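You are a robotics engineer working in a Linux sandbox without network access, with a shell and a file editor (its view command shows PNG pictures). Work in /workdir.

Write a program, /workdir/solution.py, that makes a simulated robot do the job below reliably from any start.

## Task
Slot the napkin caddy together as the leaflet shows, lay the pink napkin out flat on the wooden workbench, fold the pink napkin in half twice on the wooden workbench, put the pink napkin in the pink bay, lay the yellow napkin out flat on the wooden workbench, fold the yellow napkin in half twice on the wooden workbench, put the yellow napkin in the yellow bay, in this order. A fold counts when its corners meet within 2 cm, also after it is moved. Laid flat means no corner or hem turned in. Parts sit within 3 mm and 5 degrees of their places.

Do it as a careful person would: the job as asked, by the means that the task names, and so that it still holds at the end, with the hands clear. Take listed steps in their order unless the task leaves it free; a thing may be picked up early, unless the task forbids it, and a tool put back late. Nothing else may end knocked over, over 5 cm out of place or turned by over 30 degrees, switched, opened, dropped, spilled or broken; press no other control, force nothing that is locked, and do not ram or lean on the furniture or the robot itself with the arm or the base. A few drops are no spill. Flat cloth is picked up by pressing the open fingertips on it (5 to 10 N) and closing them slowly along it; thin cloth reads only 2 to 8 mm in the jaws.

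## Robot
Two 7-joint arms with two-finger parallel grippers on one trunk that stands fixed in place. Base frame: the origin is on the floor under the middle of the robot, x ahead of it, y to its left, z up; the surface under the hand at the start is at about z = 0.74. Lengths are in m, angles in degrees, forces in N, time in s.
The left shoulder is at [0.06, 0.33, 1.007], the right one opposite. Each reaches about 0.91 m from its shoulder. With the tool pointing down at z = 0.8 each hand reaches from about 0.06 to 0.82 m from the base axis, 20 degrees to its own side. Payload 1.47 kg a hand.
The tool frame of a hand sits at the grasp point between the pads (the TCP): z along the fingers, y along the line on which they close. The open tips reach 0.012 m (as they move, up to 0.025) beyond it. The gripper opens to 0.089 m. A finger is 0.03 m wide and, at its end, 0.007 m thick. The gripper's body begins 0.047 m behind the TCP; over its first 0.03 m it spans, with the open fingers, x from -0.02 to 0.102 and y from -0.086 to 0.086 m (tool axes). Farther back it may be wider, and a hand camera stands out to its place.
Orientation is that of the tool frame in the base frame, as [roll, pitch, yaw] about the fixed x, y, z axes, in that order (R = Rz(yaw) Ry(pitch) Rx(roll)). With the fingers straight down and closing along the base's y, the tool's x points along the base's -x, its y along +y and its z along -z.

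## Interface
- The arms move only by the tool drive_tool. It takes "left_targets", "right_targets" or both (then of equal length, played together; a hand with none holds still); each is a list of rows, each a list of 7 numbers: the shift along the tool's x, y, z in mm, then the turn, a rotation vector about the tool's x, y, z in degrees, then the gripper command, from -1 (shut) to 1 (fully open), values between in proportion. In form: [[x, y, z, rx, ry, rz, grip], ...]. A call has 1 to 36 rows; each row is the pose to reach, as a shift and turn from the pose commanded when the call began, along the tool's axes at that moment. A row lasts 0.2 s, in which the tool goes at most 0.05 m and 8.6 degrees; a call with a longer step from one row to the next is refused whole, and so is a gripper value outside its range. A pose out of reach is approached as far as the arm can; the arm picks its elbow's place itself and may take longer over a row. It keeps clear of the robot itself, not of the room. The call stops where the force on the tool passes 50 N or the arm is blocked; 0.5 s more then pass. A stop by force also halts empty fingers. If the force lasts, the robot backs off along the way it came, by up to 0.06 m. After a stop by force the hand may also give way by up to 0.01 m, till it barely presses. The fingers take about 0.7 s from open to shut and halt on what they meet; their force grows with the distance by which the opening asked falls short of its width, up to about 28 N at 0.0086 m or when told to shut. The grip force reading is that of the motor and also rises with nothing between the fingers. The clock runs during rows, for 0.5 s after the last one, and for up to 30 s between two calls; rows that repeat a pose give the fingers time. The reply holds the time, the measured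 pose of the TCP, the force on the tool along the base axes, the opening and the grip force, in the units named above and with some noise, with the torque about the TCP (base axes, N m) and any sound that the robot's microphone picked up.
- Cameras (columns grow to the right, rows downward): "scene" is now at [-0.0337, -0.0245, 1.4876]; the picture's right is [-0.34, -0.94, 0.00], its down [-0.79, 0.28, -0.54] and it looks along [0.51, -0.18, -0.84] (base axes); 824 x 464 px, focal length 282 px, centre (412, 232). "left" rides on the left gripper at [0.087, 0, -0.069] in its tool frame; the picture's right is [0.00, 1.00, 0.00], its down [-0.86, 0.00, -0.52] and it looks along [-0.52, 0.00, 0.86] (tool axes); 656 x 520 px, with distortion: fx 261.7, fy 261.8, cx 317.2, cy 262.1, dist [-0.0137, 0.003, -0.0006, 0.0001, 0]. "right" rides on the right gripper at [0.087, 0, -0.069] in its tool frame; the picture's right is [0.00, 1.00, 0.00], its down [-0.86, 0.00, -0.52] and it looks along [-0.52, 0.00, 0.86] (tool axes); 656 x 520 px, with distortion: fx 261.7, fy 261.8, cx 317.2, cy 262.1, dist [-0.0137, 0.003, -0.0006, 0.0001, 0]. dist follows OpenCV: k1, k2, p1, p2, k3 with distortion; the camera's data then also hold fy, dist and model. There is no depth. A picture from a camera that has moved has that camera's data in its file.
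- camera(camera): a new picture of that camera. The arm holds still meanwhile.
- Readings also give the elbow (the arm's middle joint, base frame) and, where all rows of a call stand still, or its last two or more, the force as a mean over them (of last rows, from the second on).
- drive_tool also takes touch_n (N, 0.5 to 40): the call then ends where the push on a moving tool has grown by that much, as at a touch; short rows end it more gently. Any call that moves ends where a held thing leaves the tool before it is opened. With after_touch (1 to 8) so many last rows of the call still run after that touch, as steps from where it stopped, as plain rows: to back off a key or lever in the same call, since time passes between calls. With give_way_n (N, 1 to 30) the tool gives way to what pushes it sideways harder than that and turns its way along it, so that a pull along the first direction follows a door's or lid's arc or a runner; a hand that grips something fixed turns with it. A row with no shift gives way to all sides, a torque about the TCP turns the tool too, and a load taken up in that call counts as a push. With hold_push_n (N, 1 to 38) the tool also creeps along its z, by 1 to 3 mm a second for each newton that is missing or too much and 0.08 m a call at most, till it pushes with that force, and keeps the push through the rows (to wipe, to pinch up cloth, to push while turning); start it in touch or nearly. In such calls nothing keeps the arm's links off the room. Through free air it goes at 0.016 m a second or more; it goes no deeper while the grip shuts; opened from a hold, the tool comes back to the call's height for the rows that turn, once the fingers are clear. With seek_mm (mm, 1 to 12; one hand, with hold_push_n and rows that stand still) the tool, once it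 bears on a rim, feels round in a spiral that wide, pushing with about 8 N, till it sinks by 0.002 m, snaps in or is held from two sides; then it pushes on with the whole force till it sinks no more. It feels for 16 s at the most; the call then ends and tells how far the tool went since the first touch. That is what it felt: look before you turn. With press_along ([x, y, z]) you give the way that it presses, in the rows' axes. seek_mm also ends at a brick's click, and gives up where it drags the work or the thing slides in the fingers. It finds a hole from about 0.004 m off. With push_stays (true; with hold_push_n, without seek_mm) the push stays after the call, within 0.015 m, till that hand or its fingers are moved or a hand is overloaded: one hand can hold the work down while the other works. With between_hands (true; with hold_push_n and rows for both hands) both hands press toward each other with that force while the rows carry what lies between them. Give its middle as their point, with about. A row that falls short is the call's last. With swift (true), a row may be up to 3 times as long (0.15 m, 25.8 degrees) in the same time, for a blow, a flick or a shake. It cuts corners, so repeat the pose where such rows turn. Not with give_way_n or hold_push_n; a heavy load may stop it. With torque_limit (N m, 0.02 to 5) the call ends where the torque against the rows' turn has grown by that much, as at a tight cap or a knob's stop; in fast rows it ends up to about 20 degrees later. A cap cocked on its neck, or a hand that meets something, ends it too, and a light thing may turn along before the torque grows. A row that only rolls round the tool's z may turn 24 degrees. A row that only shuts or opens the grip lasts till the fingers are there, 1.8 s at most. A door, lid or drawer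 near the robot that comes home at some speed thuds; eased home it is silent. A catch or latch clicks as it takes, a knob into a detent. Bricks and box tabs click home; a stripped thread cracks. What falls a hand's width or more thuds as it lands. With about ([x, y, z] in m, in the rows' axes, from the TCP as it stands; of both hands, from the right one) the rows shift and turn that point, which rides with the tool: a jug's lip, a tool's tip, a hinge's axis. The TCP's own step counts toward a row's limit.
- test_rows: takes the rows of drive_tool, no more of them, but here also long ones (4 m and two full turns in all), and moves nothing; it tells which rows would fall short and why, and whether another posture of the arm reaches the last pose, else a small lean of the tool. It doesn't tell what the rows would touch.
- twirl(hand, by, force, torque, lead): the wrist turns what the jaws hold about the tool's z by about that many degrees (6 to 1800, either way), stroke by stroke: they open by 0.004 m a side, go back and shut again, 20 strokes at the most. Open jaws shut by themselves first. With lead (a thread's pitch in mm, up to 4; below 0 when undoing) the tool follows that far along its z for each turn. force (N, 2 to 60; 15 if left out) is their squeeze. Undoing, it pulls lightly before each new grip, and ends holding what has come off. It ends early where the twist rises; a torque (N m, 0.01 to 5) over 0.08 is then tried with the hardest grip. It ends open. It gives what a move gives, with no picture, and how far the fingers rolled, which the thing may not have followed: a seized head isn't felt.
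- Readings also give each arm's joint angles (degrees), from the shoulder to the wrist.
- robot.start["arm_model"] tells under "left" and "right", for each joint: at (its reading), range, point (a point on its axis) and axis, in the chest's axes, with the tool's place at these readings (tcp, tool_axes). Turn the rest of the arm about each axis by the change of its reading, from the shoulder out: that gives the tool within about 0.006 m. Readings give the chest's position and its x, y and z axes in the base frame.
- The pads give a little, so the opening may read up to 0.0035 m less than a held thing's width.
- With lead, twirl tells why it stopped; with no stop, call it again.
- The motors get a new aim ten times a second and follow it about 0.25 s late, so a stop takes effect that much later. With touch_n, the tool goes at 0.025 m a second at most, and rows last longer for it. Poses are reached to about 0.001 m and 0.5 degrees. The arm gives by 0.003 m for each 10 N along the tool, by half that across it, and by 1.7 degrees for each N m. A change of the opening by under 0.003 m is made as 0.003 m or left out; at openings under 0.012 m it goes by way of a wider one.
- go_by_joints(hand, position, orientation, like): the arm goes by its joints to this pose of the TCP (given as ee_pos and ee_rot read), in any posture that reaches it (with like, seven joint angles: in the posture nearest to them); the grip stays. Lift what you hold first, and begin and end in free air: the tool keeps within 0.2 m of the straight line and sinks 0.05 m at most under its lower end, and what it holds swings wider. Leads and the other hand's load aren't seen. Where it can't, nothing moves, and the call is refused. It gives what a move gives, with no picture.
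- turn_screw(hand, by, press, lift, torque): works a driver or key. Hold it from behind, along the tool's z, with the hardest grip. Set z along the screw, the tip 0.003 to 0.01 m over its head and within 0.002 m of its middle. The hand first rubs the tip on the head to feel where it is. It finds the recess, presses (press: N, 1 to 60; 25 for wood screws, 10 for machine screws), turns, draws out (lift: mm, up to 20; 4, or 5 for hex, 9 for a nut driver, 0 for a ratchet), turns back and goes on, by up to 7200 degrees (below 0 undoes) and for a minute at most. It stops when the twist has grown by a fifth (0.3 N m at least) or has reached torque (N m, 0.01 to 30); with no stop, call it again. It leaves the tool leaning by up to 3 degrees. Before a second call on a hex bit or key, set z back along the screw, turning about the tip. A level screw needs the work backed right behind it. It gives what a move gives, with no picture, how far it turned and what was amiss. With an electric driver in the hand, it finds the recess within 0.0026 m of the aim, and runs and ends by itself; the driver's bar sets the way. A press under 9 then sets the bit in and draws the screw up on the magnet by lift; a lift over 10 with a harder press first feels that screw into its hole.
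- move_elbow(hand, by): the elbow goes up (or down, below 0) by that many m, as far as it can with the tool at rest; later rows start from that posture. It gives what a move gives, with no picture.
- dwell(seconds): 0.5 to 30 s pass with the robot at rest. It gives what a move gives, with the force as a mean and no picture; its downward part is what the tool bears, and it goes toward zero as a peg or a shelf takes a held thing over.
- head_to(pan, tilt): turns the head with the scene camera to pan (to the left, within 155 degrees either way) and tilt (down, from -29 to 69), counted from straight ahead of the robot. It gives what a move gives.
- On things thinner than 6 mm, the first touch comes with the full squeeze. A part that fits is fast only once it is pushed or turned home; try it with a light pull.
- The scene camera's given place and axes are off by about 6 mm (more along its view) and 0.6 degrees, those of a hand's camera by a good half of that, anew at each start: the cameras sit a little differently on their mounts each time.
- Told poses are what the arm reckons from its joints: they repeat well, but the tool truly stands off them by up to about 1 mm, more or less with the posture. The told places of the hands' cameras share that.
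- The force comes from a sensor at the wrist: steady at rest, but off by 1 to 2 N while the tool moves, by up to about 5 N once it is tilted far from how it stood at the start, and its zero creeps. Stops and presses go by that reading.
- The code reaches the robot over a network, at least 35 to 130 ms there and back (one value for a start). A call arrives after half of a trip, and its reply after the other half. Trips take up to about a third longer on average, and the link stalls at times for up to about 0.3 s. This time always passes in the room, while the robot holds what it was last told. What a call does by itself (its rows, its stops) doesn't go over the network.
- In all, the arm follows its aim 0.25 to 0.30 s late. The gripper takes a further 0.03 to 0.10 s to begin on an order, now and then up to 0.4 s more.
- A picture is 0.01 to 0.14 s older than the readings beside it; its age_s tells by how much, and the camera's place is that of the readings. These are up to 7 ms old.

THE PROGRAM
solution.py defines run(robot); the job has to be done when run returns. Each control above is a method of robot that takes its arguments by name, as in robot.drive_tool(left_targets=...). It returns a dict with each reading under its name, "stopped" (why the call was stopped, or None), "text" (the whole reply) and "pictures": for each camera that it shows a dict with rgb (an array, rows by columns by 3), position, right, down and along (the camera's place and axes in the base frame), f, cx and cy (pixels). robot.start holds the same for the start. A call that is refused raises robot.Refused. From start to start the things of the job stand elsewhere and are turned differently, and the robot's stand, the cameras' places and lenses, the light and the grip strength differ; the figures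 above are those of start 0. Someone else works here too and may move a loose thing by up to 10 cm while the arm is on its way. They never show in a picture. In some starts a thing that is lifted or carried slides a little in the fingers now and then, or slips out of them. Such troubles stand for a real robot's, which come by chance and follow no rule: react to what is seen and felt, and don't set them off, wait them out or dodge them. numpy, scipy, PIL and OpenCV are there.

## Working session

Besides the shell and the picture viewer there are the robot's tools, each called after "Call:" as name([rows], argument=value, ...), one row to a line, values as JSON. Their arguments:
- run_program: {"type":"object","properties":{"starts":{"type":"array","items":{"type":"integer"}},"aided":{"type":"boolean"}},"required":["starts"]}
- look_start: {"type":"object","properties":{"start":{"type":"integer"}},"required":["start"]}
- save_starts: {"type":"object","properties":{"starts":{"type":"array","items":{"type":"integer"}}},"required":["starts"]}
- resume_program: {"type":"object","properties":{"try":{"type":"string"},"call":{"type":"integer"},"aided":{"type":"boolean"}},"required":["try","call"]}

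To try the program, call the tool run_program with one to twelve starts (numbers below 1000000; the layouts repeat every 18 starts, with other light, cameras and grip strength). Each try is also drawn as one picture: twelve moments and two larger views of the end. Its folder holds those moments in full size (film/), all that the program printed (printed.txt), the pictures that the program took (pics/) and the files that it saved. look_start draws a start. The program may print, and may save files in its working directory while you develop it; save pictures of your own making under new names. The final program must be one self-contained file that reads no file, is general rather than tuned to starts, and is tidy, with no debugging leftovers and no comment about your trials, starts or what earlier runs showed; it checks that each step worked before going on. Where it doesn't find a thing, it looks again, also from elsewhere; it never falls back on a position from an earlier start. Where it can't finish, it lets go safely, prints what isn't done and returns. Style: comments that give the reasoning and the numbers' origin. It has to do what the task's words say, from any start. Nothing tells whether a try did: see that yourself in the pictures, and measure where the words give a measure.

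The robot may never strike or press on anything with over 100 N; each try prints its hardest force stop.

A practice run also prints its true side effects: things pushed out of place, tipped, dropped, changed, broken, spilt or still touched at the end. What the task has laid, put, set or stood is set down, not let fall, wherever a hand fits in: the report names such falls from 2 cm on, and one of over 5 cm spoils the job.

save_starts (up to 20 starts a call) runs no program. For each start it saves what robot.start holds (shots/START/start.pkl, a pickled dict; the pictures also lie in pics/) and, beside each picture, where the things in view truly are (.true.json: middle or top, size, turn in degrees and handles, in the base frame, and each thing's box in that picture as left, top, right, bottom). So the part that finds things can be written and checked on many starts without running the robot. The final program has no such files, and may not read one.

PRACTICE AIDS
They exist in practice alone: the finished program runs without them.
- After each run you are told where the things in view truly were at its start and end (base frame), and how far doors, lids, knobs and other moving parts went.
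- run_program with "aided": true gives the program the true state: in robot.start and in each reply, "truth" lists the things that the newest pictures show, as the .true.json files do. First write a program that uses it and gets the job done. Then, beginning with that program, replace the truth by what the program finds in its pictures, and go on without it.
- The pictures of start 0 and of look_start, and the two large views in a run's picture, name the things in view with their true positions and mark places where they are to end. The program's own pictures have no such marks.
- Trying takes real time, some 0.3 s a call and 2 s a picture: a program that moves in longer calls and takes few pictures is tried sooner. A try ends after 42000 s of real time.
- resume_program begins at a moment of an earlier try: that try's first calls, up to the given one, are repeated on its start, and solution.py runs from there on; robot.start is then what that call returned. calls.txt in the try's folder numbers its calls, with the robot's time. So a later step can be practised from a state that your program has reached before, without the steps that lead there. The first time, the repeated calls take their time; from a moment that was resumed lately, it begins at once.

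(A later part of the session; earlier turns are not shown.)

```bash
cd /workdir; cat dev/p1_core.py dev/p2_camera.py dev/p3_hands.py
```

```text
import itertools

import cv2
import numpy as np
from scipy import ndimage
from scipy.optimize import least_squares
from scipy.spatial import cKDTree
from scipy.spatial.transform import Rotation

HANDS = ("left", "right")
SHOULDER = {"left": np.array([0.06, 0.33]), "right": np.array([0.06, -0.33])}
FULL_GAP = 0.089                            # the gripper's widest opening
TIP_REACH = 0.025                           # beyond the TCP, at all openings up to 0.04
CAMERA_IN_TOOL = np.array([0.087, 0.0, -0.069])
FINGERS_DOWN = np.diag([-1.0, 1.0, -1.0])   # tool axes at yaw 0: the camera is on the robot's side
KEEP = np.nan                               # in a pose: leave this number as it is


class Failed(Exception):
    """A step that could not be done; the message says which."""


def unit(v):
    return np.asarray(v, float) / max(np.linalg.norm(v), 1e-12)


def heading(v):
    return np.degrees(np.arctan2(v[1], v[0]))


def direction(degrees):
    return np.array([np.cos(np.radians(degrees)), np.sin(np.radians(degrees))])


def wrap(degrees, period=360.0):
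    return (degrees + period / 2) % period - period / 2


def turn_z(degrees):
    return Rotation.from_euler("z", degrees, degrees=True).as_matrix()


def pose(xy=(KEEP, KEEP), z=KEEP, yaw=KEEP, pitch=KEEP, roll=KEEP, gap=KEEP):
    """A hand's pose as 7 numbers. Yaw is not wrapped, so that it also tells the wrist's winding;
    pitch leans the fingers to the camera's side, roll along the closing line; gap 0 is shut."""
    return np.array([xy[0], xy[1], z, yaw, pitch, roll, gap], float)


def tool_axes(q):
    return Rotation.from_euler("ZYX", [q[3], q[4], -q[5]], degrees=True).as_matrix() @ FINGERS_DOWN


def wrist_middle(hand, xy):
    """The yaw at which the last joint is in the middle of its range: camera away from the shoulder."""
    return heading(np.asarray(xy[:2]) - SHOULDER[hand]) + (180.0 if hand == "left" else -180.0)


class Arms:
    """Moves the hands through poses in the base frame and keeps the newest readings."""

    def __init__(self, robot):
        self.robot = robot
        self.reading = robot.start if "left_ee_pos" in robot.start else robot.dwell(seconds=0.5)
        self.gap = {h: self.opening(h) * (self.opening(h) > 0.012) for h in HANDS}
        self.aim = {h: self.at(h) for h in HANDS}

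    def opening(self, hand):
        return self.reading[hand + "_opening"]

    def force(self, hand):
        return np.array(self.reading.get(hand + "_mean force", self.reading[hand + "_contact_force"]))

    def torque(self, hand):
        return np.array(self.reading[hand + "_ft_torque"])

    def axes(self, hand):
        return Rotation.from_euler("xyz", self.reading[hand + "_ee_rot"], degrees=True).as_matrix()

    def at(self, hand):
        """The measured pose, with the yaw unwrapped by the last joint's angle."""
        place = np.array(self.reading[hand + "_ee_pos"])
        yaw, pitch, roll = Rotation.from_matrix(self.axes(hand) @ FINGERS_DOWN).as_euler("ZYX", degrees=True)
        wrist = self.reading[hand + "_joint angles"][6]
        near = wrist_middle(hand, place) + (wrist if hand == "left" else -wrist)
        return pose(place, place[2], near + wrap(yaw - near), pitch, -roll, self.gap[hand])

    def arrived(self, hand, planned=None):
        """Keeps track of the commanded pose, from which rows count. The tool lands up to 0.5 mm and
        0.25 degrees beside it, anew each time, so the readings only correct it by a third."""
        self.aim[hand] = self.at(hand)
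        if planned is not None:
            off = self.aim[hand] - planned
            if np.abs(off[:3]).max() < 0.0015 and np.abs(off[3:6]).max() < 0.7:
                self.aim[hand] = planned + off / 3

    def rows(self, hand, poses):
        origin, axes = self.aim[hand][:3], tool_axes(self.aim[hand])
        return [[*(axes.T @ (q[:3] - origin) * 1000),
                 *Rotation.from_matrix(axes.T @ tool_axes(q)).as_rotvec(degrees=True),
                 float(np.clip(2 * q[6] / FULL_GAP - 1, -1, 1))] for q in poses]

    def sample(self, paths, step, turn):
        """Cuts the hands' paths into rows that are played together. The gap changes at the
        start of a leg, since in-between openings under 12 mm make the fingers open again."""
        last = {h: self.aim[h] for h in paths}
        samples = {h: [] for h in paths}
        for leg in zip(*paths.values()):
            goal = {h: np.where(np.isnan(q), last[h], q) for h, q in zip(paths, leg)}
            change = [goal[h] - last[h] for h in paths]
            count = max(max(np.linalg.norm(d[:3]) / step, np.linalg.norm(d[3:6]) / turn) for d in change)
            count = max(1, int(np.ceil(count - 1e-6)))
            for h in paths:
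                part = np.linspace(last[h], goal[h], count + 1)[1:]
                part[:, 6] = goal[h][6]
                samples[h].extend(part)
            last = goal
        return samples

    def move(self, paths, step=0.04, turn=7.0, again=True, **options):
        """Plays {hand: [poses]}; step and turn are per row of 0.2 s. Returns why it stopped, or None."""
        samples = self.sample(paths, step, turn)
        total = len(next(iter(samples.values())))
        # A call has 36 rows, and its rotation vectors are only safe up to half a turn.
        chunk = 36 if turn <= 8 else 7
        for first in range(0, total, chunk):
            part = {h: samples[h][first:first + chunk] for h in paths}
            self.reading = self.robot.drive_tool(**{h + "_targets": self.rows(h, part[h]) for h in paths}, **options)
            for h in paths:
                self.gap[h] = part[h][-1][6]
                self.arrived(h, None if self.reading["stopped"] else part[h][-1])
            if self.reading["stopped"]:
                return self.reading["stopped"]
        # After a press the commanded pose lies some mm inside the work, so the next move falls short once.
        ends = {h: [samples[h][-1]] for h in paths}
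        if again and not options and any(np.linalg.norm(self.aim[h][:3] - ends[h][0][:3]) > 0.003 for h in paths):
            return self.move(ends, again=False)
        return None

    def go(self, hand, *poses, **options):
        return self.move({hand: poses}, **options)

    def shift(self, hand, by, **options):
        goal = self.aim[hand].copy()
        goal[:3] += by
        return self.go(hand, goal, **options)

    def still(self, gaps, **options):
        """Rows that stand still and only set the gaps: {hand: [gap, ...]}."""
        rows = {h + "_targets": [[0] * 6 + [float(np.clip(2 * g / FULL_GAP - 1, -1, 1))] for g in gaps[h]] for h in gaps}
        self.reading = self.robot.drive_tool(**rows, **options)
        for h in gaps:
            self.gap[h] = self.aim[h][6] = gaps[h][-1]
            self.arrived(h, None if options else self.aim[h])
        return self.reading["stopped"]

    def swing(self, hand, goal):
        """To a pose by the joints, elbow straight up. Rows alone let the elbow wander, and near the
        shoulder that can leave the first joint at its end."""
        mirror = 1 if hand == "right" else -1
        like = [mirror * heading(goal[:2] - SHOULDER[hand]), 20, 0, 100, 0, 70, mirror * (wrist_middle(hand, goal) - goal[3])]
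        turn = Rotation.from_matrix(tool_axes(goal)).as_euler("xyz", degrees=True)
        try:
            self.reading = self.robot.go_by_joints(hand=hand, position=goal[:3].tolist(), orientation=turn.tolist(), like=like)
            self.arrived(hand, np.append(goal[:6], self.gap[hand]))
        except self.robot.Refused:
            self.go(hand, goal)

    def rest(self, seconds=0.5):
        self.reading = self.robot.dwell(seconds=seconds)

    def picture(self, camera):
        return self.robot.camera(camera=camera)["pictures"][camera]


class Frame:
    """A rigid placement: an origin and three axes (columns) in the base frame."""

    def __init__(self, origin, axes):
        self.origin, self.axes = np.array(origin, float), axes

    @classmethod
    def level(cls, xy, z, yaw):
        return cls([xy[0], xy[1], z], turn_z(yaw))

    @property
    def xy(self):
        return self.origin[:2]

    @property
    def yaw(self):
        return heading(self.axes[:, 0])

    def out(self, local):
        return self.origin + np.asarray(local, float) @ self.axes.T

    def into(self, points):
        return (np.asarray(points, float) - self.origin) @ self.axes

    def nudged(self, six):
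        """Shifted (mm) and turned (degrees) along and about its own axes."""
        return Frame(self.out(np.asarray(six[:3]) / 1000), self.axes @ Rotation.from_rotvec(six[3:], degrees=True).as_matrix())

    def carried(self, before, after):
        """Where this frame gets to if it rides on something that goes from before to after."""
        return Frame(after.out(before.into(self.origin)), after.axes @ before.axes.T @ self.axes)


class View:
    """One picture with its camera: maps between base-frame points and pixels."""

    def __init__(self, picture, camera="scene", mount=np.zeros(6)):
        self.rgb, self.camera = picture["rgb"], camera
        axes = np.column_stack([picture["right"], picture["down"], picture["along"]])
        self.told = Frame(picture["position"], Rotation.from_matrix(axes).as_matrix())
        self.frame = self.told.nudged(mount)
        self.lens = np.array([[picture["f"], 0, picture["cx"]], [0, picture.get("fy", picture["f"]), picture["cy"]], [0, 0, 1]])
        self.dist = np.array(picture.get("dist", np.zeros(5)), float)
        self.smooth = cv2.GaussianBlur(self.rgb.astype(np.float32), (0, 0), 0.7)
        self.wood = wood_hue(self.rgb)

    def project(self, points):
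        local = self.frame.into(points)
        depth = np.maximum(local[..., 2], 1e-4)
        x, y = np.clip(local[..., 0] / depth, -2, 2), np.clip(local[..., 1] / depth, -2, 2)
        k1, k2, p1, p2, k3 = self.dist
        r2 = x * x + y * y
        radial = 1 + r2 * (k1 + r2 * (k2 + r2 * k3))
        u = x * radial + 2 * p1 * x * y + p2 * (r2 + 2 * x * x)
        v = y * radial + p1 * (r2 + 2 * y * y) + 2 * p2 * x * y
        return np.stack([u * self.lens[0, 0] + self.lens[0, 2], v * self.lens[1, 1] + self.lens[1, 2]], -1)

    def sees(self, pixels):
        """True where a pixel is in the picture and clear of the hand's own wide-open fingers."""
        u, v = pixels[..., 0], pixels[..., 1]
        inside = (u > 1) & (v > 1) & (u < self.rgb.shape[1] - 2) & (v < self.rgb.shape[0] - 2)
        if self.camera == "scene":
            return inside
        # The open fingers rise from row 440 to row 295, 85 to 190 px either side of the middle.
        side = np.abs(u - self.lens[0, 2])
        return inside & (v < 440) & ((v < 290) | (side < 75) | (side > 150 + 1.1 * (v - 290)))

    def rays(self, pixels):
        flat = cv2.undistortPoints(np.asarray(pixels, float).reshape(-1, 1, 2), self.lens, self.dist).reshape(-1, 2)
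        return np.column_stack([flat, np.ones(len(flat))]) @ self.frame.axes.T

    def on_plane(self, pixels, z):
        rays = self.rays(pixels)
        return self.frame.origin + rays * ((z - self.frame.origin[2]) / rays[:, 2])[:, None]


class TopView:
    """A picture redrawn as a map of a level plane: rows run along x, columns along y."""

    def __init__(self, view, centre, half, z, cell=0.001):
        self.cell, self.z = cell, z
        self.corner = np.asarray(centre[:2]) - half
        count = (2 * np.broadcast_to(half, 2) / cell).astype(int)
        grid = self.place(np.moveaxis(np.indices(count), 0, -1))
        pixels = view.project(np.dstack([grid, np.full(count, z)])).astype(np.float32)
        self.rgb = cv2.remap(view.rgb, pixels[..., 0], pixels[..., 1], cv2.INTER_CUBIC)
        self.seen = view.sees(pixels)
        self.wood = view.wood
        self.grid = grid

    def place(self, cells):
        return self.corner + np.asarray(cells) * self.cell

    def sample(self, image, places):
        cells = (np.asarray(places) - self.corner) / self.cell
        return ndimage.map_coordinates(image.astype(np.float32), np.moveaxis(cells, -1, 0), order=1)


def hues(rgb, blur=0.8):
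    """Log ratios red/green and green/blue: shade leaves them alone, a colour cast only shifts them."""
    logs = np.log(cv2.GaussianBlur(rgb.astype(np.float32), (0, 0), blur) + 4.0)
    return logs[..., 0] - logs[..., 1], logs[..., 1] - logs[..., 2]


def wood_hue(rgb):
    """The bench's two ratios and its brightness in this picture; it is the commonest tan thing in view."""
    red, green = hues(rgb)
    tan = (red > 0.05) & (red < 0.4) & (green > 0.18) & (green < 0.58) & (rgb.max(2) > 60)
    if tan.sum() < 500:
        return 0.2, 0.37, 130.0
    return np.median(red[tan]), np.median(green[tan]), np.median(rgb[..., 1][tan])


def colour_masks(rgb, wood):
    """Sorts pixels by their ratios, counted from the bench's: pink is at (+0.4, -0.55), yellow at
    (0, +0.5), teal at (-1, -0.3), white and grey at (-0.18, -0.31). The cuts lie half way."""
    red, green = hues(rgb)
    red, green, light = red - wood[0], green - wood[1], rgb[..., 1] / wood[2]
    lit = rgb.max(2) > 30
    plain = lit & (np.abs(red + 0.18) < 0.13) & (np.abs(green + 0.33) < 0.17)
    return {"pink": lit & (red - green > 0.45) & (red > 0.08),
            "yellow": lit & (red - green < -0.25) & (red > -0.2) & (green > 0.22),
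            "teal": lit & (red < -0.55) & (green < 0),
            "wood": lit & (np.abs(red) < 0.13) & (np.abs(green) < 0.17),
            "white": plain & (light > 0.95),
            "grey": plain & (light <= 0.95)}


BENCH = 0.74
TRAVEL_Z = 0.93             # a board in the hand then clears the divider's top (0.848) by 15 mm
PARKING = {"left": pose((0.27, 0.47), 1.0, 110.0, 0, 0), "right": pose((0.27, -0.55), 1.0, -110.0, 0, 0)}


def other(hand):
    return HANDS[hand == "left"]


def reach_left(hand, q):
    """Metres of reach to spare. From the arm model: the wrist's centre is 0.247 behind the TCP and
    0.076 beside the tool's axis, and upper arm and forearm span 0.645."""
    along = tool_axes(q)[:, 2]
    wrist = q[:3] - 0.247 * along - [*SHOULDER[hand], 1.007]
    return 0.645 - np.hypot(np.linalg.norm(wrist - (wrist @ along) * along) - 0.076, wrist @ along)


def room_left(hand, q):
    """Metres to spare toward the shoulder: the elbow folds no further than to 0.18 from it at the
    bench's level, and to 0.12 at 0.3 above."""
    wrist = q[:2] - 0.247 * tool_axes(q)[:2, 2]
    return np.linalg.norm(wrist - SHOULDER[hand]) - np.interp(q[2], (0.766, 1.05), (0.18, 0.12))


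def reachable(hand, q, room=0.005):
    return reach_left(hand, q) > 0.008 and room_left(hand, q) > room and abs(q[3] - wrist_middle(hand, q)) < 168


def wound(hand, xy, yaw, period=360.0):
    """Of the yaws that differ by whole periods, the one that leaves the wrist most room."""
    middle = wrist_middle(hand, xy)
    return middle + wrap(yaw - middle, period)


def look_pose(hand, xy, height, yaw, pitch=13.0):
    """The camera above a place, or as near to that as the arm gets. Leaning by 13 degrees puts
    the place in the middle of that part of the picture which the fingers leave free."""
    q = pose(xy, BENCH + height, yaw, pitch, 0, FULL_GAP)
    q[:3] -= tool_axes(q) @ CAMERA_IN_TOOL
    while reach_left(hand, q) < 0.015:
        q[:2] += 0.01 * unit(SHOULDER[hand] - q[:2])
    return q


class Worker(Arms):
    """The arms with their cameras, and what has been learnt about the bench so far."""

    def __init__(self, robot):
        super().__init__(robot)
        self.mounts = {camera: np.zeros(6) for camera in (*HANDS, "scene")}
        self.parked = set()
        self.caddy = None
        self.last_seen = {}

    def tool(self, hand):
        return Frame(self.at(hand)[:3], self.axes(hand))

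    def view(self, camera):
        return View(self.picture(camera), camera, self.mounts[camera])

    def travel(self, goals, height=TRAVEL_Z):
        """Empty hands go up, across and down to {hand: pose}."""
        self.parked -= set(goals)
        far = [h for h, q in goals.items() if np.linalg.norm(q[:2] - self.aim[h][:2]) > 0.1 or abs(q[3] - self.aim[h][3]) > 40]
        low = [h for h in goals if self.aim[h][2] < (height if h in far else min(height, goals[h][2])) - 0.01]
        if low:
            self.move({h: [pose(z=height)] for h in low})
        for h in far:
            self.swing(h, np.where(np.arange(7) == 2, max(height, goals[h][2]), goals[h]))
        return self.move({h: [pose(q, max(q[2], self.aim[h][2]), *q[3:]), q, q] for h, q in goals.items()})

    def park(self, *hands):
        goals = {h: PARKING[h] for h in hands if h not in self.parked}
        if goals:
            self.travel(goals)
            self.parked |= set(goals)

    def look(self, hand, xy, height, yaw, pitch=13.0):
        """A picture from above a place, with the other hand out of the way."""
        self.park(other(hand))
        self.travel({hand: look_pose(hand, xy, height, yaw, pitch)})
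        return self.view(hand)
```

```bash
cd /workdir; cat dev/p6_outline.py dev/dbg.py dev/exp8.py dev/sheet.py dev/mont.py dev/build.sh
```

```text
NAPKIN = 0.25               # side of a napkin, measured on one lying flat
DOT_PITCH = 0.00884         # its dots form a square lattice that runs along the diagonals


def fit_line(points):
    """Middle, direction (first to last point) and scatter of a run of points."""
    middle = points.mean(0)
    _, spread, axes = np.linalg.svd(points - middle, full_matrices=False)
    along = axes[0] * np.sign(axes[0] @ (points[-1] - points[0]) or 1.0)
    return middle, along, spread[1] / np.sqrt(len(points))


def crossing(point_a, along_a, point_b, along_b):
    return point_a + along_a * np.linalg.lstsq(np.column_stack([along_a, -along_b]), point_b - point_a, rcond=None)[0][0]


class Outline:
    """A napkin's silhouette on a top view: points 1 mm apart, anticlockwise from above."""

    def __init__(self, top, mask):
        self.top, self.mask = top, mask
        contour = max(cv2.findContours(mask.astype(np.uint8), cv2.RETR_EXTERNAL, cv2.CHAIN_APPROX_NONE)[0], key=len)
        points = top.place(ndimage.gaussian_filter1d(contour[:, 0, ::-1].astype(float), 1.2, axis=0, mode="wrap"))
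        following = np.roll(points, -1, 0)
        area = np.sum(points[:, 0] * following[:, 1] - points[:, 1] * following[:, 0]) / 2
        points = points if area > 0 else points[::-1]
        loop = np.vstack([points, points[:1]])
        run = np.concatenate([[0], np.cumsum(np.linalg.norm(np.diff(loop, axis=0), axis=1))])
        self.points = np.column_stack([np.interp(np.arange(0, run[-1], 0.001), run, c) for c in loop.T])
        self.area = mask.sum() * top.cell ** 2
        self.middle = top.grid[mask].mean(0)
        red, green = hues(top.rgb, 0.6)
        self.dots = -np.abs(red - green)
        self.whole = not (ndimage.binary_dilation(mask, iterations=3) & ~top.seen).any()

    def run(self, start, stop):
        return self.points[np.arange(start, stop, 1 if stop > start else -1) % len(self.points)]

    def hem(self, index, reach=14):
        """The point of the outline at an index, and the outward normal there."""
        middle, along, _ = fit_line(self.run(index - reach, index + reach + 1))
        return middle, np.array([along[1], -along[0]])

    def rectangle(self):
        """The rectangle that the outline follows, with each side on the median of its stretch of
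        outline. Returns its corners, anticlockwise, and how far each is from the cloth."""
        corners = cv2.boxPoints(cv2.minAreaRect(self.points.astype(np.float32) * 1000)).astype(float) / 1000
        corners = corners[np.argsort([heading(c - self.middle) for c in corners])]
        sides = []
        for a, b in zip(corners, np.roll(corners, -1, 0)):
            along, length = unit(b - a), np.linalg.norm(b - a)
            offset = self.points - a
            run, depth = offset @ along, offset @ [-along[1], along[0]]
            near = (np.abs(run / length - 0.5) < 0.38) & (depth < 0.03)
            if near.sum() < 20:
                sides.append((a, along))
                continue
            line = cv2.fitLine(self.points[near].astype(np.float32) * 1000, cv2.DIST_L1, 0, 0.01, 0.001).ravel()
            sides.append((line[2:] / 1000, line[:2]))
        corners = np.array([crossing(*sides[k - 1], *sides[k]) for k in range(4)])
        return corners, cKDTree(self.points).query(corners)[0]

    def lattice(self, place, radius=0.011):
        """Direction (mod 90 degrees) and clearness of the dot lattice round a place."""
        offset = self.top.grid - place
        near = self.mask & (np.abs(offset).max(2) < 2.5 * radius)
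        near &= ndimage.binary_erosion(self.mask, iterations=2)
        if near.sum() < 100:
            return 0.0, 0.0
        offset = offset[near]
        weight = np.exp(-(offset ** 2).sum(1) / (2 * radius ** 2))
        dots = self.dots[near] - np.average(self.dots[near], weights=weight)
        angles = np.arange(0, 180, 3.0)
        along = offset @ direction(angles)
        # A raised patch looks coarser and a sloping one finer, so three pitches are tried.
        waves = np.max([np.abs((weight * dots) @ np.exp(2j * np.pi * along / (DOT_PITCH * k))) for k in (0.88, 1.0, 1.12)], 0)
        both = np.sqrt(waves[:30] * waves[30:]) / np.sqrt(weight.sum() * (weight * dots ** 2).sum())
        return angles[both.argmax()], both.max()

    def corners(self):
        """Every sharp bend of the outline, with how much it looks like a corner of the cloth itself."""
        back, ahead = np.roll(self.points, 25, 0) - self.points, np.roll(self.points, -25, 0) - self.points
        opening = np.degrees(np.arctan2(ahead[:, 0] * back[:, 1] - ahead[:, 1] * back[:, 0], (back * ahead).sum(1))) % 360
        smooth = ndimage.gaussian_filter1d(opening, 3, mode="wrap")
        found = []
        for index in np.flatnonzero((smooth == ndimage.minimum_filter1d(smooth, 41, mode="wrap")) & (smooth < 135)):
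            first, second = fit_line(self.run(index - 10, index - 42)), fit_line(self.run(index + 10, index + 42))
            out = -unit(first[1] + second[1])
            near = self.run(index - 12, index + 13)
            index += int((near @ out).argmax()) - 12
            tip = self.points[index % len(self.points)]
            angle = np.degrees(np.arccos(np.clip(first[1] @ second[1], -1, 1)))
            rows, clear = self.lattice(tip - 0.024 * out)
            skew = [abs(wrap(heading(leg[1]) - rows - 45, 90)) for leg in (first, second)]
            found.append(dict(index=index % len(self.points), tip=tip, out=out, angle=angle, skew=skew, clear=clear,
                              blunt=(crossing(*first[:2], *second[:2]) - tip) @ out, rough=max(first[2], second[2])))
        return found


def napkin_outline(view, colour, centre, half, z, allowed=None, cell=0.001, least=0.005):
    """The largest patch of a napkin's colour, with its white dots filled in; None if there is none."""
    top = TopView(view, centre, half, z, cell)
    mask = colour_masks(top.rgb, top.wood)[colour] & top.seen
    if allowed is not None:
        mask &= allowed(top.grid)
    mask = mask.astype(np.uint8)
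    mask = cv2.morphologyEx(mask, cv2.MORPH_CLOSE, cv2.getStructuringElement(cv2.MORPH_ELLIPSE, (7, 7)))
    mask = cv2.morphologyEx(mask, cv2.MORPH_OPEN, np.ones((3, 3), np.uint8))
    labels, count = ndimage.label(mask)
    if count == 0:
        return None
    sizes = np.bincount(labels.ravel())[1:]
    if sizes.max() < least / top.cell ** 2:
        return None
    return Outline(top, ndimage.binary_fill_holes(labels == sizes.argmax() + 1))

# ---- development only ----
import pickle, time, json
np.set_printoptions(precision=4, suppress=True, linewidth=200)
_LOG = open('log.txt', 'a')
_T0 = time.time()
DBG = {'n': 0, 'truth': None, 'sim': 0, 'calls': 0, 'all': {}}
def log(*a):
    print('[%5.0f %6.1f c%d]' % (time.time() - _T0, DBG['sim'], DBG['calls']), *a, file=_LOG); _LOG.flush()
def TR(name):
    return (TRS(name) or [None])[0]
def TRS(name):
    return DBG['all'].get(name, [])
def _note(tr):
    DBG['truth'] = tr
    for n in {t['name'] for t in tr or []}: DBG['all'][n] = [t for t in tr if t['name'] == n]
class Spy:
    def __init__(s, r):
        s._r = r; s.start = r.start; s.Refused = r.Refused; _note(r.start.get('truth')); s.last = r.start
    def __getattr__(s, name):
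        f = getattr(s._r, name)
        def g(**kw):
            out = f(**kw); DBG['calls'] += 1
            if 'truth' in out: _note(out['truth'])
            if 'time_s' in out: DBG['sim'] = out['time_s']; s.last = out
            if name == 'camera':
                DBG['n'] += 1
                p = dict(out['pictures'][kw['camera']]); rgb = p.pop('rgb')
                nm = 'v%03d' % DBG['n']
                cv2.imwrite(nm + '.png', rgb[:, :, ::-1])
                pickle.dump({'cam': p, 'name': kw['camera'], 'truth': out.get('truth'), 'state': {k: v for k, v in s.last.items() if k not in ('pictures', 'truth', 'text')}}, open(nm + '.pkl', 'wb'))
                log('   pic', nm, kw['camera'])
            elif name in ('drive_tool', 'go_by_joints'):
                hs = [h for h in HANDS if h + '_targets' in kw or kw.get('hand') == h]
                log('  ', {k: v for k, v in kw.items() if 'targets' not in k} or '', *['%s%s%s F%s o%.4f j7=%.0f' % (h[0], out[h + '_ee_pos'], out[h + '_ee_rot'], out.get(h + '_mean force', out[h + '_contact_force']), out[h + '_opening'], out[h + '_joint angles'][6]) for h in hs], out['stopped'] or '', *[l for l in out['text'].split('\n') if ':' not in l or 'sound' in l or 'short' in l])
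            return out
        return g
def state(colour, tag=''):
    T = TR(colour + ' napkin'); fresh = any(t['name'] == colour + ' napkin' for t in DBG['truth'] or [])
    if T:
        c = np.array(T['own_corners']); d = [int(1000 * np.linalg.norm(c[i] - c[j])) for i, j in ((0, 1), (1, 2), (2, 3), (3, 0), (0, 2), (1, 3))]
        log('STATE', tag, 'open', T['lies_open'], 'top', T['top_z'], 'd', d, c.tolist(), '' if fresh else 'STALE')
def peek(worker, cam):
    worker.view(cam); state(DBG['colour'], 'peek')
def run(robot):
    robot=Spy(robot); w=Worker(robot); chance=np.random.default_rng(int(robot.start['pictures']['scene']['f']*1000)); DBG['colour']=colour='pink'
    PAR.update(lays=7,rel=chance.choice([0.778,0.79]),arch=chance.choice([0.06,0.085]),drop=chance.choice([0.012,0.022]),at=chance.choice([0.35,0.5])); log('PAR',PAR)
    try:
        calibrate_cameras(w); space=make_space(w,colour)
        c=lay_flat(w,colour,space,chance); first_fold(w,c)
        o=see_napkin(w,colour,0.3); flat_corners(o); second_fold(w,o.rectangle()[0])
        o=see_napkin(w,colour,0.3); flat_corners(o)
    except Failed as e: print('FAILED',e)
exec(open('/workdir/dev/tools.py').read())
# sheet.py px name cams runs...
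px=int(sys.argv[1]); name=sys.argv[2]+' napkin'; cams=sys.argv[3].split(','); rows=[]
for r in sys.argv[4:]:
    rng=None
    if '@' in r: r,x=r.split('@'); rng=list(map(int,x.split('-')))
    row=[]
    for f in sorted(glob.glob(r+'/v*.png')):
        if rng and not rng[0]<=int(f[-7:-4])<=rng[1]: continue
        d=load(f); T=thing(d,name)
        if d['name'] not in cams or T is None: continue
        v=d['view']
        if T['top_z']>0.83:
            u=v.project(T['centre']); h=int(0.22*v.lens[0,0]/np.linalg.norm(v.frame.origin-T['centre']))
            im=cv2.resize(cv2.getRectSubPix(v.rgb,(2*h,2*h),tuple(map(float,u))),(px,px)); to=lambda p:tuple(int(a) for a in (v.project(p)-u+h)*px/2/h)
        else: im,to=top(v,T['centre'],0.2,px)
        for i,c in enumerate(T['own_corners']): cv2.circle(im,to(c),2,(0,0,255),-1); cv2.putText(im,str(i),to(c),0,0.4,(0,0,255),1)
        cv2.putText(im,r.split('start')[-1]+' '+f[-7:-4]+' %.2f'%T['lies_open'],(2,12),0,0.45,(0,255,0),1)
        row.append(im)
    n=1800//px
    rows+=[row[i:i+n] for i in range(0,len(row),n)]
grid(rows,'/workdir/dev/v.png')
import sys,cv2,numpy as np
# usage: mont.py out cols scale files...
out,cols,sc=sys.argv[1],int(sys.argv[2]),float(sys.argv[3])
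ims=[]
for f in sys.argv[4:]:
    crop=None
    if '@' in f: f,c=f.split('@'); crop=list(map(int,c.split(',')))
    im=cv2.imread(f)
    if crop: im=im[crop[1]:crop[3],crop[0]:crop[2]]
    im=cv2.resize(im,None,fx=sc,fy=sc,interpolation=cv2.INTER_CUBIC if sc>1 else cv2.INTER_AREA)
    cv2.putText(im,f.split('/')[-1][:-4],(3,14),0,0.5,(0,0,255),1)
    ims.append(im)
h=max(i.shape[0] for i in ims); w=max(i.shape[1] for i in ims)
ims=[cv2.copyMakeBorder(i,0,h-i.shape[0],0,w-i.shape[1],0) for i in ims]
while len(ims)%cols: ims.append(np.zeros_like(ims[0]))
cv2.imwrite(out,np.vstack([np.hstack(ims[i:i+cols]) for i in range(0,len(ims),cols)]))
#!/bin/sh
# build.sh files... : concatenates dev parts into solution.py
cd /workdir/dev && cat "$@" > ../solution.py && python3 -m py_compile ../solution.py && rm -rf ../__pycache__
```

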